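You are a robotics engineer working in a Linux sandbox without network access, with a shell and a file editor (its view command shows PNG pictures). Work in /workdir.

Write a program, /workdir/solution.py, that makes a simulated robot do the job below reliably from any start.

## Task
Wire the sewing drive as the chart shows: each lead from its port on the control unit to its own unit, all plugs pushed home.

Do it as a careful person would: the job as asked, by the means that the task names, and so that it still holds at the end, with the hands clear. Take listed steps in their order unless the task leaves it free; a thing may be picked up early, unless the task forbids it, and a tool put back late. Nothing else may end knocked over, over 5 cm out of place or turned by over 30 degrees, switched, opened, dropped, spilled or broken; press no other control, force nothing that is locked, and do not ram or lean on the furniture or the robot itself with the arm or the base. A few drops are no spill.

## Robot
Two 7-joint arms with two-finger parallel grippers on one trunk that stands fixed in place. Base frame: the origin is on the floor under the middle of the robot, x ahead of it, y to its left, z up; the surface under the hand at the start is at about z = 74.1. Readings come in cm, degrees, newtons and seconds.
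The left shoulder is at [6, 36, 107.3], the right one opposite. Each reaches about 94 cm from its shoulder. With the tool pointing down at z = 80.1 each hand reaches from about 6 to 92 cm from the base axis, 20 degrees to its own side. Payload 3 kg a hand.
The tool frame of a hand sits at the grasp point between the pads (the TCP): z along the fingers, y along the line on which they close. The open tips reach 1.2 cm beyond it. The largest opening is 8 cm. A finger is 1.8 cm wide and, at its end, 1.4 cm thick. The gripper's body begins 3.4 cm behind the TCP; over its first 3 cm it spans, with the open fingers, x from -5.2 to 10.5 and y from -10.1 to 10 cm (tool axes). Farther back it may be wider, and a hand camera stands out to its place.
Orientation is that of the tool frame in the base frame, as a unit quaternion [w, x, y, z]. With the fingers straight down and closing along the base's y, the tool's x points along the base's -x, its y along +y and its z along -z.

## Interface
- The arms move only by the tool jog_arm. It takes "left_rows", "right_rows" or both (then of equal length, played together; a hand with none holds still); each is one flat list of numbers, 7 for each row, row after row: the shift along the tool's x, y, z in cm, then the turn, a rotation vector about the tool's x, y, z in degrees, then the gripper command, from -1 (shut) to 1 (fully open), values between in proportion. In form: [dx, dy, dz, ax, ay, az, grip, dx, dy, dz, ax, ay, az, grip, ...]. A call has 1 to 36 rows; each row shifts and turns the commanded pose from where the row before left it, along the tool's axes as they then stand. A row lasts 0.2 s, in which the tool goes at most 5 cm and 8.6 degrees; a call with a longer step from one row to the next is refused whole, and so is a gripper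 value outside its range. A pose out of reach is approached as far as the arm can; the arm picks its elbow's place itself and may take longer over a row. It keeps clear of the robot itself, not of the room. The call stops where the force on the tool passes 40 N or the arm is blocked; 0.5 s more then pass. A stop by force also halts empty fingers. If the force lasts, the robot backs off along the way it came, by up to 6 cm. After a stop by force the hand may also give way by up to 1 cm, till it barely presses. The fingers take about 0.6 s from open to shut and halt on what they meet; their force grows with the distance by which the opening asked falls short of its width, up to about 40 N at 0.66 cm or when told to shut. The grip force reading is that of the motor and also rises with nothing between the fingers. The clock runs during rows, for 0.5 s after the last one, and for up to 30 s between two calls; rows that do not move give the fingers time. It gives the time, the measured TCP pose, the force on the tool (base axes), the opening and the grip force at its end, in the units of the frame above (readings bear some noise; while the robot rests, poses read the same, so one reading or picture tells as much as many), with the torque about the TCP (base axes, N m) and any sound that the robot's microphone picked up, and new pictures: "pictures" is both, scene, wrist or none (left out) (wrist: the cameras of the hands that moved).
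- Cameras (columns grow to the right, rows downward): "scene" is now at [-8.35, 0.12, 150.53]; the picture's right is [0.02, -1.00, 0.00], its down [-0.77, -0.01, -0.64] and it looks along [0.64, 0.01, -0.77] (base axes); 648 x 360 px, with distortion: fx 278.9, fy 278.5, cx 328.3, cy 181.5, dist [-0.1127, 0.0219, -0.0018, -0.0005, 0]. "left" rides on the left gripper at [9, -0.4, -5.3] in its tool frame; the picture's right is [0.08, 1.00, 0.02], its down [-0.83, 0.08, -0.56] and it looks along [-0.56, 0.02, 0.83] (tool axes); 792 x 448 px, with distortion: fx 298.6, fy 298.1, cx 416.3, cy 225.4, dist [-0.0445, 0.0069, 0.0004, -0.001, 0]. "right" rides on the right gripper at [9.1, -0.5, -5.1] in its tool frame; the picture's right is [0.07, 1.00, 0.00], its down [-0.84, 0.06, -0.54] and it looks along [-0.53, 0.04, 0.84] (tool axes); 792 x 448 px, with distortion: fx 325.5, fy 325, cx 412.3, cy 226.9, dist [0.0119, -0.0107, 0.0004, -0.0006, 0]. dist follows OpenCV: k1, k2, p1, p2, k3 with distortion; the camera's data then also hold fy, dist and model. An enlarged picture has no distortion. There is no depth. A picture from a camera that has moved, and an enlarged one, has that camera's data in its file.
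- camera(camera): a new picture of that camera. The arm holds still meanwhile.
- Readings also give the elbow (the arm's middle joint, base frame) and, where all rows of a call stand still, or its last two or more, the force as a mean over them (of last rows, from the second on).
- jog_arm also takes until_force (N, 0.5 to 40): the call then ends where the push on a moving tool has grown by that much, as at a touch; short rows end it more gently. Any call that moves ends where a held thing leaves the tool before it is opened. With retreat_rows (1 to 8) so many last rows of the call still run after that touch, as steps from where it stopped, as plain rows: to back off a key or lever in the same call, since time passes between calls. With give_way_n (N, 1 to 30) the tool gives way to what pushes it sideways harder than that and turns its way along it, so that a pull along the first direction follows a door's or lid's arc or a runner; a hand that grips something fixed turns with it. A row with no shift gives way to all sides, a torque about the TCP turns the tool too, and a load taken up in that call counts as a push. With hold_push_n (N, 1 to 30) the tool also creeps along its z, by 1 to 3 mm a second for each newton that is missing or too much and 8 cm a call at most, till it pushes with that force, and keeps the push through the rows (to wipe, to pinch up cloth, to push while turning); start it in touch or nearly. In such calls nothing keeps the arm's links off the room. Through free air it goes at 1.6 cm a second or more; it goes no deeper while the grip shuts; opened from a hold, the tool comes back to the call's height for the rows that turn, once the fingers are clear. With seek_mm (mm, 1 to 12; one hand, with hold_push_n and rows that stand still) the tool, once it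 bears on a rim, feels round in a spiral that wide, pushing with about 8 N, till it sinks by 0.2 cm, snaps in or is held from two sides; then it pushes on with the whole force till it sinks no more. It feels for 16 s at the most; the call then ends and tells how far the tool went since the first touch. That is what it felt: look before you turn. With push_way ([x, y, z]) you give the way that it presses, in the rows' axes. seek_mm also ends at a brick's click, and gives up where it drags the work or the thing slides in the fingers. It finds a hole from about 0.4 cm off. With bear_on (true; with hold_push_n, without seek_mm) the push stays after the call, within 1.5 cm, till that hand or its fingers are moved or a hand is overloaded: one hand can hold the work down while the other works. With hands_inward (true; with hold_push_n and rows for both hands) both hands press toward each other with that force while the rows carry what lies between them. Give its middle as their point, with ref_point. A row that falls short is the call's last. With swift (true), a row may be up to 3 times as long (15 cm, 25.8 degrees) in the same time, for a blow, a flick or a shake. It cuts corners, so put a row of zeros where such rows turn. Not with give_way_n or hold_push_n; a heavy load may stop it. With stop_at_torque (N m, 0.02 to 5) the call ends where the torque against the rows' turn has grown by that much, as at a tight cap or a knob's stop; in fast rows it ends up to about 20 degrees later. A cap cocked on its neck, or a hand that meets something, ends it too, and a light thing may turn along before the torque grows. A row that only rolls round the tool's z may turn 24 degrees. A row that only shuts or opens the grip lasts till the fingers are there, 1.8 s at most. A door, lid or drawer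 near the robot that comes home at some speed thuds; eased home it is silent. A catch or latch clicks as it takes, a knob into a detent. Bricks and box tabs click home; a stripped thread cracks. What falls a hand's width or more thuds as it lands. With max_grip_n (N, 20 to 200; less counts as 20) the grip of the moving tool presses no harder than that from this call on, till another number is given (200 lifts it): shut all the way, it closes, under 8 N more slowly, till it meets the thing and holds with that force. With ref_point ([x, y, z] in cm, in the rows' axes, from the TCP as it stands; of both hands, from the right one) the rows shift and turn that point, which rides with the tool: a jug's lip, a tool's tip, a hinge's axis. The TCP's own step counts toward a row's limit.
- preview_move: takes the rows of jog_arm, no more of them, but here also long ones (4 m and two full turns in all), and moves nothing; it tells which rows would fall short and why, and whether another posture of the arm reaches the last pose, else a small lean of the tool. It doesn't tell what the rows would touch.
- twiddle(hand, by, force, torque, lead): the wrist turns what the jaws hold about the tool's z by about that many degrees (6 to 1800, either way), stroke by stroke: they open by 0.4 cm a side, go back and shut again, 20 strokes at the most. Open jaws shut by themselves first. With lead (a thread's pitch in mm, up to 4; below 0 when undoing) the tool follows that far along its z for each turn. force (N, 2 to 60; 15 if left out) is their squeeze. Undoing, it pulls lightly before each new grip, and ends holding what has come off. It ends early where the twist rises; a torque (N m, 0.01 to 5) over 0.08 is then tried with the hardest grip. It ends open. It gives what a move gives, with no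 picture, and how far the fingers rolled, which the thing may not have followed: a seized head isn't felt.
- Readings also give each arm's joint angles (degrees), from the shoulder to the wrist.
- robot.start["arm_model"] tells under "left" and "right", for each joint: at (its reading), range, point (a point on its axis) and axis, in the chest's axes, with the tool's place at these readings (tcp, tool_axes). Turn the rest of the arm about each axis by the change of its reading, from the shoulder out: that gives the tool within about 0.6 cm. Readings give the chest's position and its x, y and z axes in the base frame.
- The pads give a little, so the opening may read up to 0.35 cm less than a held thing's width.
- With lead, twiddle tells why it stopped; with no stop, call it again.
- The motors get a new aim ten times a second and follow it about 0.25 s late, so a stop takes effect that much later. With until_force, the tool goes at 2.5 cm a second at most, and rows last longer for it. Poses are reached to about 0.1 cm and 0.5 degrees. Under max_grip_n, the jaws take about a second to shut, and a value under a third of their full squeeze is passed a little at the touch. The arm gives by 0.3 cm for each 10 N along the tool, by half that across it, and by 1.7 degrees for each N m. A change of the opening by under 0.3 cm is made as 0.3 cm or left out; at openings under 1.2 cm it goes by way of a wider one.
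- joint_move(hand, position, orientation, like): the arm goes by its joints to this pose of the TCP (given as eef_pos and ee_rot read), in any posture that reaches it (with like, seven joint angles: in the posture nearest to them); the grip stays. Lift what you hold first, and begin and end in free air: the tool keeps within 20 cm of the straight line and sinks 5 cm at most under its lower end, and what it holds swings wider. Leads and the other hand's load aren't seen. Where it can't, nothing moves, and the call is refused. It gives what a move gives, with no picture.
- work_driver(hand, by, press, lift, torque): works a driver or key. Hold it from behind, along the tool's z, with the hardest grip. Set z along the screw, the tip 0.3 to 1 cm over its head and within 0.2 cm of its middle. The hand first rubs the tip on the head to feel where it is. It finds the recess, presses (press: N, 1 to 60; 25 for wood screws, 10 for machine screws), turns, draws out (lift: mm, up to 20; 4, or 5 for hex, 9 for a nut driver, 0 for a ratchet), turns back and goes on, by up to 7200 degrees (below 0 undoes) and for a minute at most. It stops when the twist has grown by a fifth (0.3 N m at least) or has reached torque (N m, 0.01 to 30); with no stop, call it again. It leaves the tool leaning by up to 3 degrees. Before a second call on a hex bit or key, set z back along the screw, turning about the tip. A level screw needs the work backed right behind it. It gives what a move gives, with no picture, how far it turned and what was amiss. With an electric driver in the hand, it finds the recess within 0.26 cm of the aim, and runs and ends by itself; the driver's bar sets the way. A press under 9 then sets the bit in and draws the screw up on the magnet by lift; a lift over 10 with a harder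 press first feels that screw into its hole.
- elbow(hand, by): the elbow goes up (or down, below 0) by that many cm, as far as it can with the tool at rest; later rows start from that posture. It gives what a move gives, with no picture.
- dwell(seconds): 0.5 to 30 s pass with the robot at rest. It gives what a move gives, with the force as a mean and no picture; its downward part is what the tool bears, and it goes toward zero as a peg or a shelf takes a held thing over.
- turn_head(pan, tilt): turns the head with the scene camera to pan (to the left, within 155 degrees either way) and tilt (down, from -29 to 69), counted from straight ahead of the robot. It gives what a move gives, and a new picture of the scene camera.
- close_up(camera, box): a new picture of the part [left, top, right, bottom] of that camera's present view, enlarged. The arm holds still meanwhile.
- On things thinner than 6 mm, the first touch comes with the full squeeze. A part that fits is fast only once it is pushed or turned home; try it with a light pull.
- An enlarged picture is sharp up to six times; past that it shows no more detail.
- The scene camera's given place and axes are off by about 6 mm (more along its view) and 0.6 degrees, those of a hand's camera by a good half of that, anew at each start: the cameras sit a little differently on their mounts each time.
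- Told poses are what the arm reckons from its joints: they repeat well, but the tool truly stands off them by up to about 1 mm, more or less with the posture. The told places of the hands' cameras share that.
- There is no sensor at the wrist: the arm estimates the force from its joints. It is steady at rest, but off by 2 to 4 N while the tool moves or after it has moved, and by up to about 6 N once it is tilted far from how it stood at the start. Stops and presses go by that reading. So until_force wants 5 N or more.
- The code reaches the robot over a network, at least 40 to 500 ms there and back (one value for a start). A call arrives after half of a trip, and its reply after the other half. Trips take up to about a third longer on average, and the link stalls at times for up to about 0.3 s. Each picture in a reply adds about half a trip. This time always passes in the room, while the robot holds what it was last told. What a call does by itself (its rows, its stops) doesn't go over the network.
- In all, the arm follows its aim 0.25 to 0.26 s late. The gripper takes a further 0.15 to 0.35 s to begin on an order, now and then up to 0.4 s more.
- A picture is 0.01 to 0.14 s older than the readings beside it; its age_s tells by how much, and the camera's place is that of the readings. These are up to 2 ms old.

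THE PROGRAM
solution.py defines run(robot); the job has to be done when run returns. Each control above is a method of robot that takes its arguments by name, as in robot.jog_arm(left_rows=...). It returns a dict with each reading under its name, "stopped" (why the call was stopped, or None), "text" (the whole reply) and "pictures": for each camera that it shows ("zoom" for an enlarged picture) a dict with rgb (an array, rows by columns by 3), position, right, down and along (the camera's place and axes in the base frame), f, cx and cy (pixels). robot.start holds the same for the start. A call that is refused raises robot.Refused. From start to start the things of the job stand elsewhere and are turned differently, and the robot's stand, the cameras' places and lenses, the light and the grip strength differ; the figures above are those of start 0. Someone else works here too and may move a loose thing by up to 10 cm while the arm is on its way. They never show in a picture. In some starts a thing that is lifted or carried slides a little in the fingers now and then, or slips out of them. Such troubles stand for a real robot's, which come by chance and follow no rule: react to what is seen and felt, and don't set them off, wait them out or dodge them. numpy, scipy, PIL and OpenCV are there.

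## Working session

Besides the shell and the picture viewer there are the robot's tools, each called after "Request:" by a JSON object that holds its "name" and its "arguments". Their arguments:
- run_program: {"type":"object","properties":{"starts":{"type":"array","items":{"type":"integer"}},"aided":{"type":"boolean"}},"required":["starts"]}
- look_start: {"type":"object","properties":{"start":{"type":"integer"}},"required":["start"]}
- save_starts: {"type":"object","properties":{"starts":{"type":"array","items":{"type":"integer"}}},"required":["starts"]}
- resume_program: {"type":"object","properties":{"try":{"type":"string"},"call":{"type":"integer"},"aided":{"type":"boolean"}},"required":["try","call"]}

Start 0 reads:
time: 0.0
left_eef_pos: [59.88, 22.31, 100.82]
left_ee_rot: [0.0, 0.0, 1.0, 0.0]
left_wrist_force: [0.0, 0.0, 0.0]
left_torque: [0.0, 0.0, 0.0]
left_grip_width: 8.0
left_finger_force: 0.0
left_joint angles: [8.4, 5.3, 5.9, 121.6, -0.7, 53.1, 14.7]
left_elbow: [16.8, 33.48, 138.0]
right_eef_pos: [56.58, -20.96, 109.82]
right_ee_rot: [0.0, 0.0, 1.0, 0.0]
right_wrist_force: [0.0, 0.0, 0.0]
right_torque: [0.0, 0.0, 0.0]
right_grip_width: 8.0
right_finger_force: 0.1
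right_joint angles: [11.3, -4.6, 5.1, 119.8, 0.4, 64.7, 16.2]
right_elbow: [11.4, -34.2, 139.49]
chest position: [-0.01, 0.01, 107.31]
chest axes: [[1.0, 0.0002, 0.0], [-0.0002, 1.0, 0.0], [0.0, 0.0, 1.0]]
head pan, tilt: [0.9, 50.3]
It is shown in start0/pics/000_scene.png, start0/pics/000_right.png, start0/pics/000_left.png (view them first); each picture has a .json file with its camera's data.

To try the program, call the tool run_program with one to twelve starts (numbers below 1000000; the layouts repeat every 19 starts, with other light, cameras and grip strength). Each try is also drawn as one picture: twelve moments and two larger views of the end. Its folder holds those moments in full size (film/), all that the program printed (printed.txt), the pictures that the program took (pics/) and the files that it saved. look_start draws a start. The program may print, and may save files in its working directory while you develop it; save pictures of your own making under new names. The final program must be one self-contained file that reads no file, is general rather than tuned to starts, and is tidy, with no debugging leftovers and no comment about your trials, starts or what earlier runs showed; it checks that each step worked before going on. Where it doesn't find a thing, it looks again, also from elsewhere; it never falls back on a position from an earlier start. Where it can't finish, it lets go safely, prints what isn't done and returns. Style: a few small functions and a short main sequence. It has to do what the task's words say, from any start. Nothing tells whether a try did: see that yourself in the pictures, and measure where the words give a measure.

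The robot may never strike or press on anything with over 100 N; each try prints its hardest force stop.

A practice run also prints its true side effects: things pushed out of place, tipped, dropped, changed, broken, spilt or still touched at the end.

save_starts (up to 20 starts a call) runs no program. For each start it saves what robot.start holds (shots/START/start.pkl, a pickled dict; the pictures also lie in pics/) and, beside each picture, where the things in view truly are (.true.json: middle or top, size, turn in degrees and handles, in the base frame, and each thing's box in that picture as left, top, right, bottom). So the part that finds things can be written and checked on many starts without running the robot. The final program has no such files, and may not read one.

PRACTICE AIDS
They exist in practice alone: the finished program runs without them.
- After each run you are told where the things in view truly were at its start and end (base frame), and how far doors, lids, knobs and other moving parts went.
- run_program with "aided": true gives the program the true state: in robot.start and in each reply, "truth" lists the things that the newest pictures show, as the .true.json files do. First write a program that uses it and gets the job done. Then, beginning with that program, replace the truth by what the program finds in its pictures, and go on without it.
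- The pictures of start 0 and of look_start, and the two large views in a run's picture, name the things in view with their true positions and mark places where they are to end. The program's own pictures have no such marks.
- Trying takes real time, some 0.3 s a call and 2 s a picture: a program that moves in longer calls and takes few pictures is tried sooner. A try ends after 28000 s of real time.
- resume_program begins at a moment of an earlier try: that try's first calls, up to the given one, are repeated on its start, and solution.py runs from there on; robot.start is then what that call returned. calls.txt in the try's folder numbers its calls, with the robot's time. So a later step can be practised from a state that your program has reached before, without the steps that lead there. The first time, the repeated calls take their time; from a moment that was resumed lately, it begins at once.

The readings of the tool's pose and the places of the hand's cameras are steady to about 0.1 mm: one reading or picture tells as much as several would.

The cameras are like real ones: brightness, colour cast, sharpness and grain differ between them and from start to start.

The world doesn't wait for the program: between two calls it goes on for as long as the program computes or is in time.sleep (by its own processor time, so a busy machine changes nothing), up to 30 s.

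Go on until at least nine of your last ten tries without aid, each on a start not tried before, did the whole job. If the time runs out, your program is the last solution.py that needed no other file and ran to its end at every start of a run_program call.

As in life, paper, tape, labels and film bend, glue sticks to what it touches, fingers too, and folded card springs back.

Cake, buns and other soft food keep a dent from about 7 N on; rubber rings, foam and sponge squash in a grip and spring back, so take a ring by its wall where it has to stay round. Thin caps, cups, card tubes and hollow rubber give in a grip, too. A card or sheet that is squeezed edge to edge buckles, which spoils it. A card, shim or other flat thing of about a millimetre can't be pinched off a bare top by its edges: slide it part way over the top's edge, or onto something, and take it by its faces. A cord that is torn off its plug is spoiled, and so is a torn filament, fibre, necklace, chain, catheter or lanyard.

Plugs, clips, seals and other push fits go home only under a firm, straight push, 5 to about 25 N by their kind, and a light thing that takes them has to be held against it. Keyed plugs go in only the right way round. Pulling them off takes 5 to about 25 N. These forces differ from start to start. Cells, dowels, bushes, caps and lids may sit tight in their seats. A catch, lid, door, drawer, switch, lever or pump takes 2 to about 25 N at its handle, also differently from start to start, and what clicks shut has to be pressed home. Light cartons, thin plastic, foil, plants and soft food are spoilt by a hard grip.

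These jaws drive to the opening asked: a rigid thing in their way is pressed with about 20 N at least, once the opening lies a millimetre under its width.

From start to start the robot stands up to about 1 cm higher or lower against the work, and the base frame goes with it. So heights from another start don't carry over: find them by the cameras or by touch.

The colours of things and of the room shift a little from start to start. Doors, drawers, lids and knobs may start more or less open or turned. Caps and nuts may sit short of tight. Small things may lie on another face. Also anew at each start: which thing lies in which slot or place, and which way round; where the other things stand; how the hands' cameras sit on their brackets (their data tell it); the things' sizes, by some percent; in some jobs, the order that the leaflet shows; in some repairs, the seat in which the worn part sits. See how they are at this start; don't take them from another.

```bash
cd /workdir; ls -laR . | head -50; cat start0/pics/*.json; nproc; python3 -c "import cv2, scipy, numpy; print(cv2.__version__, scipy.__version__, numpy.__version__)"
```

```text
.:
total 16
drwxr-xr-x  4 agent agent 4096 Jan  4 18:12 .
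drwxr-xr-x 22 root  root  4096 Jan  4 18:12 ..
drwxr-xr-x  2 agent agent 4096 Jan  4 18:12 pics
drwxr-xr-x  3 agent agent 4096 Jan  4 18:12 start0

./pics:
total 8
drwxr-xr-x 2 agent agent 4096 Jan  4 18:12 .
drwxr-xr-x 4 agent agent 4096 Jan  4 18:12 ..

./start0:
total 12
drwxr-xr-x 3 agent agent 4096 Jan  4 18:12 .
drwxr-xr-x 4 agent agent 4096 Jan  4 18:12 ..
drwxr-xr-x 2 agent agent 4096 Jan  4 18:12 pics

./start0/pics:
total 1368
drwxr-xr-x 2 agent agent   4096 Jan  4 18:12 .
drwxr-xr-x 3 agent agent   4096 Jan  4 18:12 ..
-rw-r--r-- 1 agent agent    272 Jan  1  1970 000_left.json
-rw-r--r-- 1 agent agent 485278 Jan  1  1970 000_left.png
-rw-r--r-- 1 agent agent    277 Jan  1  1970 000_right.json
-rw-r--r-- 1 agent agent 538031 Jan  1  1970 000_right.png
-rw-r--r-- 1 agent agent    275 Jan  1  1970 000_scene.json
-rw-r--r-- 1 agent agent 350850 Jan  1  1970 000_scene.png
{"position": [50.71, 21.9, 105.94], "right": [-0.0753, 0.9969, -0.0238], "down": [0.8287, 0.0759, 0.5546], "along": [0.5547, 0.022, -0.8317], "f": 298.6, "cx": 416.3, "cy": 225.4, "fy": 298.1, "dist": [-0.0445, 0.0069, 0.0004, -0.001, 0], "model": "radial", "age_s": 0.03}{"position": [47.44, -21.62, 114.81], "right": [-0.0712, 0.9975, -0.0014], "down": [0.8432, 0.0609, 0.5342], "along": [0.5329, 0.0368, -0.8454], "f": 325.5, "cx": 412.3, "cy": 226.9, "fy": 325.0, "dist": [0.0119, -0.0107, 0.0004, -0.0006, 0], "model": "radial", "age_s": 0.053}{"position": [-8.35, 0.12, 150.53], "right": [0.0159, -0.9999, 0.0], "down": [-0.7692, -0.0123, -0.6389], "along": [0.6388, 0.0102, -0.7693], "f": 278.9, "cx": 328.3, "cy": 181.5, "fy": 278.5, "dist": [-0.1127, 0.0219, -0.0018, -0.0005, 0], "model": "radial", "age_s": 0.028}2
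4.12.0 1.16.1 2.3.5
```

View /workdir/start0/pics/000_scene.png

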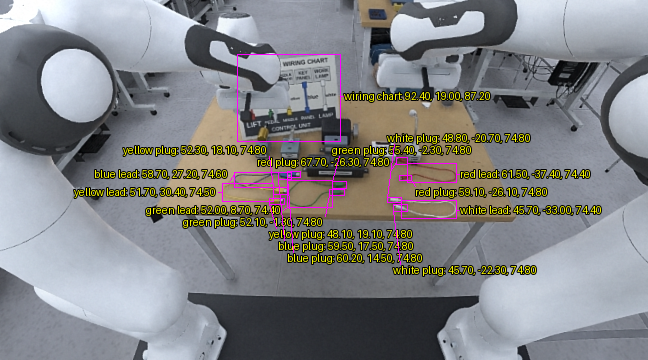

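View /workdir/start0/pics/000_right.png

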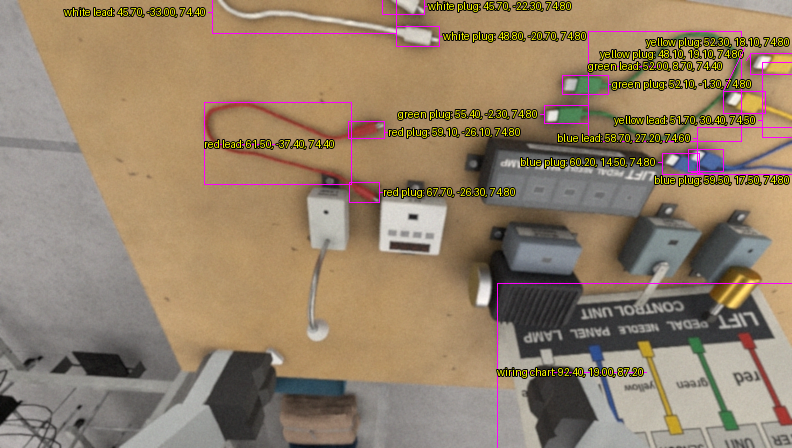

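View /workdir/start0/pics/000_left.png

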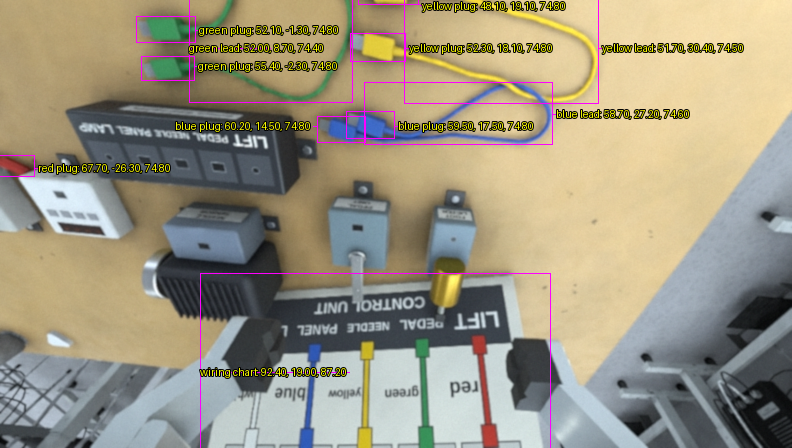

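Request:
{"name": "save_starts", "arguments": {"starts": [0,1,2,3,4,5,6,7,8,9,10,11,12,13,14,15,16,17,18,19]}}

```text
shots/0: start.pkl, pics/000_scene.true.json, pics/000_right.true.json, pics/000_left.true.json
shots/1: start.pkl, pics/000_scene.true.json, pics/000_right.true.json, pics/000_left.true.json
shots/2: start.pkl, pics/000_scene.true.json, pics/000_right.true.json, pics/000_left.true.json
shots/3: start.pkl, pics/000_scene.true.json, pics/000_right.true.json, pics/000_left.true.json
shots/4: start.pkl, pics/000_scene.true.json, pics/000_right.true.json, pics/000_left.true.json
shots/5: start.pkl, pics/000_scene.true.json, pics/000_right.true.json, pics/000_left.true.json
shots/6: start.pkl, pics/000_scene.true.json, pics/000_right.true.json, pics/000_left.true.json
shots/7: start.pkl, pics/000_scene.true.json, pics/000_right.true.json, pics/000_left.true.json
shots/8: start.pkl, pics/000_scene.true.json, pics/000_right.true.json, pics/000_left.true.json
shots/9: start.pkl, pics/000_scene.true.json, pics/000_right.true.json, pics/000_left.true.json
shots/10: start.pkl, pics/000_scene.true.json, pics/000_right.true.json, pics/000_left.true.json
shots/11: start.pkl, pics/000_scene.true.json, pics/000_right.true.json, pics/000_left.true.json
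shots/12: start.pkl, pics/000_scene.true.json, pics/000_right.true.json, pics/000_left.true.json
shots/13: start.pkl, pics/000_scene.true.json, pics/000_right.true.json, pics/000_left.true.json
shots/14: start.pkl, pics/000_scene.true.json, pics/000_right.true.json, pics/000_left.true.json
shots/15: start.pkl, pics/000_scene.true.json, pics/000_right.true.json, pics/000_left.true.json
shots/16: start.pkl, pics/000_scene.true.json, pics/000_right.true.json, pics/000_left.true.json
shots/17: start.pkl, pics/000_scene.true.json, pics/000_right.true.json, pics/000_left.true.json
shots/18: start.pkl, pics/000_scene.true.json, pics/000_right.true.json, pics/000_left.true.json
shots/19: start.pkl, pics/000_scene.true.json, pics/000_right.true.json, pics/000_left.true.json
```

```bash
cd /workdir; ls -la shots/0 shots/0/pics; cat shots/0/pics/000_scene.true.json; echo; echo; cat shots/0/pics/000_left.true.json; python3 -c "
import pickle
d=pickle.load(open('shots/0/start.pkl','rb'))
for k,v in d.items():
    if k=='pictures':
        for c,p in v.items(): print(c,{a:(b.shape if hasattr(b,'shape') else b) for a,b in p.items()})
    else: print(k,v)
"
```

```text
shots/0:
total 2780
drwxr-xr-x  3 agent agent    4096 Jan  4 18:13 .
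drwxr-xr-x 22 agent agent    4096 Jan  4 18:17 ..
drwxr-xr-x  2 agent agent    4096 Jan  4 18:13 pics
-rw-r--r--  1 agent agent 2833759 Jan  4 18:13 start.pkl

shots/0/pics:
total 1368
drwxr-xr-x 2 agent agent   4096 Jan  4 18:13 .
drwxr-xr-x 3 agent agent   4096 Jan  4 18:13 ..
-rw-r--r-- 1 agent agent    272 Jan  1  1970 000_left.json
-rw-r--r-- 1 agent agent 486889 Jan  1  1970 000_left.png
-rw-r--r-- 1 agent agent   2610 Jan  1  1970 000_left.true.json
-rw-r--r-- 1 agent agent    277 Jan  1  1970 000_right.json
-rw-r--r-- 1 agent agent 541328 Jan  1  1970 000_right.png
-rw-r--r-- 1 agent agent   2755 Jan  1  1970 000_right.true.json
-rw-r--r-- 1 agent agent    275 Jan  1  1970 000_scene.json
-rw-r--r-- 1 agent agent 334310 Jan  1  1970 000_scene.png
-rw-r--r-- 1 agent agent   2765 Jan  1  1970 000_scene.true.json
{"time_s": 0.0, "things": [{"name": "red lead", "centre": [61.5, -37.4, 74.4], "corners": [[66.6, -28.1, 74.8], [59.9, -28.1, 74.8], [58.4, -44.5, 74.3], [62.2, -45.3, 74.3]], "top_z": 74.8, "box": [407, 163, 456, 182]}, {"name": "red plug", "centre": [59.1, -26.1, 74.8], "size": [1.4, 1.4, 4.6], "yaw": 21.0, "tilt": 90, "foot_top_z": [74.1, 75.5], "box": [399, 175, 411, 180]}, {"name": "red plug", "centre": [67.7, -26.3, 74.8], "size": [1.4, 1.4, 4.6], "yaw": -31.0, "tilt": 90, "foot_top_z": [74.1, 75.5], "box": [396, 157, 407, 164]}, {"name": "green lead", "centre": [52.0, 8.7, 74.4], "corners": [[57.0, 11.8, 74.3], [48.5, 15.2, 74.3], [46.8, 7.2, 74.3], [55.1, -0.1, 74.8]], "top_z": 74.8, "box": [287, 180, 332, 207]}, {"name": "green plug", "centre": [52.1, -1.3, 74.8], "size": [1.7, 1.4, 4.9], "yaw": 2.0, "tilt": 90, "foot_top_z": [74.1, 75.5], "box": [329, 189, 344, 195]}, {"name": "green plug", "centre": [55.4, -2.3, 74.8], "size": [1.7, 1.4, 4.9], "yaw":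 7.0, "tilt": 90, "foot_top_z": [74.1, 75.5], "box": [332, 181, 346, 188]}, {"name": "yellow lead", "centre": [51.7, 30.4, 74.5], "corners": [[54.8, 37.8, 74.5], [51.0, 38.1, 74.3], [48.0, 21.3, 74.8], [52.7, 20.4, 74.8]], "top_z": 74.8, "box": [222, 183, 273, 201]}, {"name": "yellow plug", "centre": [48.1, 19.1, 74.8], "size": [1.7, 1.4, 4.9], "yaw": 2.0, "tilt": 90, "foot_top_z": [74.1, 75.5], "box": [269, 198, 284, 204]}, {"name": "yellow plug", "centre": [52.3, 18.1, 74.8], "size": [1.7, 1.4, 4.9], "yaw": -8.0, "tilt": 90, "foot_top_z": [74.1, 75.5], "box": [273, 187, 288, 194]}, {"name": "blue lead", "centre": [58.7, 27.2, 74.6], "corners": [[60.8, 16.7, 74.8], [59.0, 35.1, 74.8], [55.9, 34.7, 75.3], [60.8, 16.7, 74.8]], "top_z": 75.3, "box": [234, 172, 287, 187]}, {"name": "blue plug", "centre": [59.5, 17.5, 74.8], "size": [1.7, 1.4, 4.9], "yaw": -14.0, "tilt": 90, "foot_top_z": [74.1, 75.5], "box": [278, 172, 291, 179]}, {"name": "blue plug", "centre": [60.2, 14.5, 74.8], "size": [1.7, 1.4, 4.9], "yaw": -14.0, "tilt": 90, "foot_top_z": [74.1, 75.5], "box": [287, 171, 300, 177]}, {"name": "white lead", "centre": [45.7, -33.0, 74.4], "corners": [[47.7, -40.6, 74.3], [48.6, -22.8, 74.8], [44.9, -24.2, 74.8], [43.7, -40.3, 74.3]], "top_z": 74.8, "box": [401, 200, 456, 218]}, {"name": "white plug", "centre": [45.7, -22.3, 74.8], "size": [1.4, 1.4, 4.6], "yaw": -24.0, "tilt": 90, "foot_top_z": [74.1, 75.5], "box": [393, 204, 407, 211]}, {"name": "white plug", "centre": [48.8, -20.7, 74.8], "size": [1.4, 1.4, 4.6], "yaw": -6.0, "tilt": 90, "foot_top_z": [74.1, 75.5], "box": [387, 197, 401, 202]}, {"name": "wiring chart", "centre": [92.4, 19.0, 87.2], "size": [41.5, 19.0, 26.3], "yaw": -78.0, "tilt": 0, "foot_top_z": [74.1, 100.4], "box": [237, 54, 340, 141]}]}

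{"time_s": 0.0, "things": [{"name": "red lead", "centre": [61.5, -37.4, 74.4], "corners": [[66.6, -28.1, 74.8], [59.9, -28.1, 74.8], [58.4, -44.5, 74.3], [62.2, -45.3, 74.3]], "top_z": 74.8}, {"name": "red plug", "centre": [59.1, -26.1, 74.8], "size": [1.4, 1.4, 4.6], "yaw": 21.0, "tilt": 90, "foot_top_z": [74.1, 75.5]}, {"name": "red plug", "centre": [67.7, -26.3, 74.8], "size": [1.4, 1.4, 4.6], "yaw": -31.0, "tilt": 90, "foot_top_z": [74.1, 75.5], "box": [-3, 155, 34, 176]}, {"name": "green lead", "centre": [52.0, 8.7, 74.4], "corners": [[57.0, 11.8, 74.3], [48.5, 15.2, 74.3], [46.8, 7.2, 74.3], [55.1, -0.1, 74.8]], "top_z": 74.8, "box": [189, -19, 352, 102]}, {"name": "green plug", "centre": [52.1, -1.3, 74.8], "size": [1.7, 1.4, 4.9], "yaw": 2.0, "tilt": 90, "foot_top_z": [74.1, 75.5], "box": [136, 16, 195, 42]}, {"name": "green plug", "centre": [55.4, -2.3, 74.8], "size": [1.7, 1.4, 4.9], "yaw": 7.0, "tilt": 90, "foot_top_z": [74.1, 75.5], "box": [141, 56, 194, 80]}, {"name": "yellow lead", "centre": [51.7, 30.4, 74.5], "corners": [[54.8, 37.8, 74.5], [51.0, 38.1, 74.3], [48.0, 21.3, 74.8], [52.7, 20.4, 74.8]], "top_z": 74.8, "box": [404, -11, 598, 103]}, {"name": "yellow plug", "centre": [48.1, 19.1, 74.8], "size": [1.7, 1.4, 4.9], "yaw": 2.0, "tilt": 90, "foot_top_z": [74.1, 75.5], "box": [358, -19, 418, 4]}, {"name": "yellow plug", "centre": [52.3, 18.1, 74.8], "size": [1.7, 1.4, 4.9], "yaw": -8.0, "tilt": 90, "foot_top_z": [74.1, 75.5], "box": [350, 33, 405, 61]}, {"name": "blue lead", "centre": [58.7, 27.2, 74.6], "corners": [[60.8, 16.7, 74.8], [59.0, 35.1, 74.8], [55.9, 34.7, 75.3], [60.8, 16.7, 74.8]], "top_z": 75.3, "box": [364, 82, 552, 144]}, {"name": "blue plug", "centre": [59.5, 17.5, 74.8], "size": [1.7, 1.4, 4.9], "yaw": -14.0, "tilt": 90, "foot_top_z":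 [74.1, 75.5], "box": [346, 111, 394, 138]}, {"name": "blue plug", "centre": [60.2, 14.5, 74.8], "size": [1.7, 1.4, 4.9], "yaw": -14.0, "tilt": 90, "foot_top_z": [74.1, 75.5], "box": [317, 116, 365, 142]}, {"name": "white lead", "centre": [45.7, -33.0, 74.4], "corners": [[47.7, -40.6, 74.3], [48.6, -22.8, 74.8], [44.9, -24.2, 74.8], [43.7, -40.3, 74.3]], "top_z": 74.8}, {"name": "white plug", "centre": [45.7, -22.3, 74.8], "size": [1.4, 1.4, 4.6], "yaw": -24.0, "tilt": 90, "foot_top_z": [74.1, 75.5]}, {"name": "white plug", "centre": [48.8, -20.7, 74.8], "size": [1.4, 1.4, 4.6], "yaw": -6.0, "tilt": 90, "foot_top_z": [74.1, 75.5]}, {"name": "wiring chart", "centre": [92.4, 19.0, 87.2], "size": [41.5, 19.0, 26.3], "yaw": -78.0, "tilt": 0, "foot_top_z": [74.1, 100.4], "box": [200, 273, 550, 468]}]}stopped None
text time: 0.0
left_eef_pos: [59.88, 22.31, 100.82]
left_ee_rot: [0.0, 0.0, 1.0, 0.0]
left_wrist_force: [0.0, 0.0, 0.0]
left_torque: [0.0, 0.0, 0.0]
left_grip_width: 8.0
left_finger_force: 0.0
left_joint angles: [8.4, 5.3, 5.9, 121.6, -0.7, 53.1, 14.7]
left_elbow: [16.8, 33.48, 138.0]
right_eef_pos: [56.58, -20.96, 109.82]
right_ee_rot: [0.0, 0.0, 1.0, 0.0]
right_wrist_force: [0.0, 0.0, 0.0]
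right_torque: [0.0, 0.0, 0.0]
right_grip_width: 8.0
right_finger_force: 0.1
right_joint angles: [11.3, -4.6, 5.1, 119.8, 0.4, 64.7, 16.2]
right_elbow: [11.4, -34.2, 139.49]
chest position: [-0.01, 0.01, 107.31]
chest axes: [[1.0, 0.0002, 0.0], [-0.0002, 1.0, 0.0], [0.0, 0.0, 1.0]]
head pan, tilt: [0.9, 50.3]
time 0.0
left_eef_pos [59.88, 22.31, 100.82]
left_ee_rot [0.0, 0.0, 1.0, 0.0]
left_wrist_force [0.0, 0.0, 0.0]
left_torque [0.0, 0.0, 0.0]
left_grip_width 8.0
left_finger_force 0.0
left_joint angles [8.4, 5.3, 5.9, 121.6, -0.7, 53.1, 14.7]
left_elbow [16.8, 33.48, 138.0]
right_eef_pos [56.58, -20.96, 109.82]
right_ee_rot [0.0, 0.0, 1.0, 0.0]
right_wrist_force [0.0, 0.0, 0.0]
right_torque [0.0, 0.0, 0.0]
right_grip_width 8.0
right_finger_force 0.1
right_joint angles [11.3, -4.6, 5.1, 119.8, 0.4, 64.7, 16.2]
right_elbow [11.4, -34.2, 139.49]
chest position [-0.01, 0.01, 107.31]
chest axes [[1.0, 0.0002, 0.0], [-0.0002, 1.0, 0.0], [0.0, 0.0, 1.0]]
head pan, tilt [0.9, 50.3]
scene {'position': (3,), 'right': (3,), 'down': (3,), 'along': (3,), 'f': 278.9, 'cx': 328.3, 'cy': 181.5, 'fy': 278.5, 'dist': (5,), 'model': 'radial', 'age_s': 0.028, 'rgb': (360, 648, 3)}
right {'position': (3,), 'right': (3,), 'down': (3,), 'along': (3,), 'f': 325.5, 'cx': 412.3, 'cy': 226.9, 'fy': 325.0, 'dist': (5,), 'model': 'radial', 'age_s': 0.053, 'rgb': (448, 792, 3)}
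left {'position': (3,), 'right': (3,), 'down': (3,), 'along': (3,), 'f': 298.6, 'cx': 416.3, 'cy': 225.4, 'fy': 298.1, 'dist': (5,), 'model': 'radial', 'age_s': 0.03, 'rgb': (448, 792, 3)}
arm_model {'left': {'at': [8.42, 5.32, 5.95, 121.63, -0.68, 53.07, 14.73], 'range': [[-164.0, 164.0], [-99.0, 99.0], [-164.0, 164.0], [6.0, 174.0], [-164.0, 164.0], [-33.0, 179.0], [-209.0, 119.0]], 'point': [[6.0, 36.0, 0.0], [6.0, 36.0, 0.0], [8.9, 35.57, 31.46], [16.86, 33.53, 30.7], [51.36, 24.54, 14.23], [51.36, 24.54, 14.23], [59.87, 22.3, 3.53]], 'axis': [[0.0, 0.0, -1.0], [0.1465, 0.9892, 0.0], [-0.0917, 0.0136, -0.9957], [0.2477, 0.9688, -0.0096], [-0.7731, 0.2036, 0.6008], [0.2546, 0.9671, -0.0002], [-0.0001, 0.0002, 1.0]], 'slides': [False, False, False, False, False, False, False], 'tcp': [59.87, 22.3, -6.47], 'tool_axes': [[-1.0, 0.0003, -0.0001], [0.0003, 1.0, -0.0002], [0.0001, -0.0002, -1.0]]}, 'right': {'at': [11.29, -4.57, 5.14, 119.84, 0.44, 64.72, 16.22], 'range': [[-164.0, 164.0], [-99.0, 99.0], [-164.0, 164.0], [6.0, 174.0], [-164.0, 164.0], [-33.0, 179.0], [-209.0, 119.0]], 'point': [[6.0, -36.0, 0.0], [6.0, -36.0, 0.0], [3.53, -36.49, 31.5], [11.42, -34.17, 32.15], [48.12, -23.42, 23.21], [48.12, -23.42, 23.21], [56.57, -20.97, 12.51]], 'axis': [[0.0, 0.0, 1.0], [-0.1958, 0.9807, 0.0], [-0.0781, -0.0156, 0.9968], [-0.2825, 0.9593, -0.0071], [0.8682, 0.2525, -0.4271], [-0.2793, 0.9602, -0.0001], [-0.0001, -0.0002, -1.0]], 'slides': [False, False, False, False, False, False, False], 'tcp': [56.57, -20.97, 2.51], 'tool_axes': [[-1.0, 0.0, 0.0001], [0.0, 1.0, -0.0002], [-0.0001, -0.0002, -1.0]]}}
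```

```bash
cd /workdir; mkdir -p v; cat > montage.py <<'E'
import sys, cv2, numpy as np
def montage(ims, cols, out):
    h=max(i.shape[0] for i in ims); w=max(i.shape[1] for i in ims)
    rows=(len(ims)+cols-1)//cols
    M=np.zeros((rows*h,cols*w,3),np.uint8)
    for k,i in enumerate(ims):
        if i.ndim==2: i=cv2.cvtColor(i,cv2.COLOR_GRAY2BGR)
        M[k//cols*h:k//cols*h+i.shape[0],k%cols*w:k%cols*w+i.shape[1]]=i
    cv2.imwrite(out,M)
if __name__=='__main__':
    montage([cv2.imread(f) for f in sys.argv[3:]],int(sys.argv[2]),sys.argv[1])
E
python3 -c "
import cv2
from montage import montage
for a in range(0,20,6):
    ims=[cv2.resize(cv2.imread(f'shots/{s}/pics/000_scene.png')[20:250,120:540],None,fx=2.2,fy=2.2,interpolation=cv2.INTER_CUBIC) for s in range(a,min(a+6,20))]
    montage(ims,2,f'v/sc{a}.png')
"
```

```text
(no output)
```

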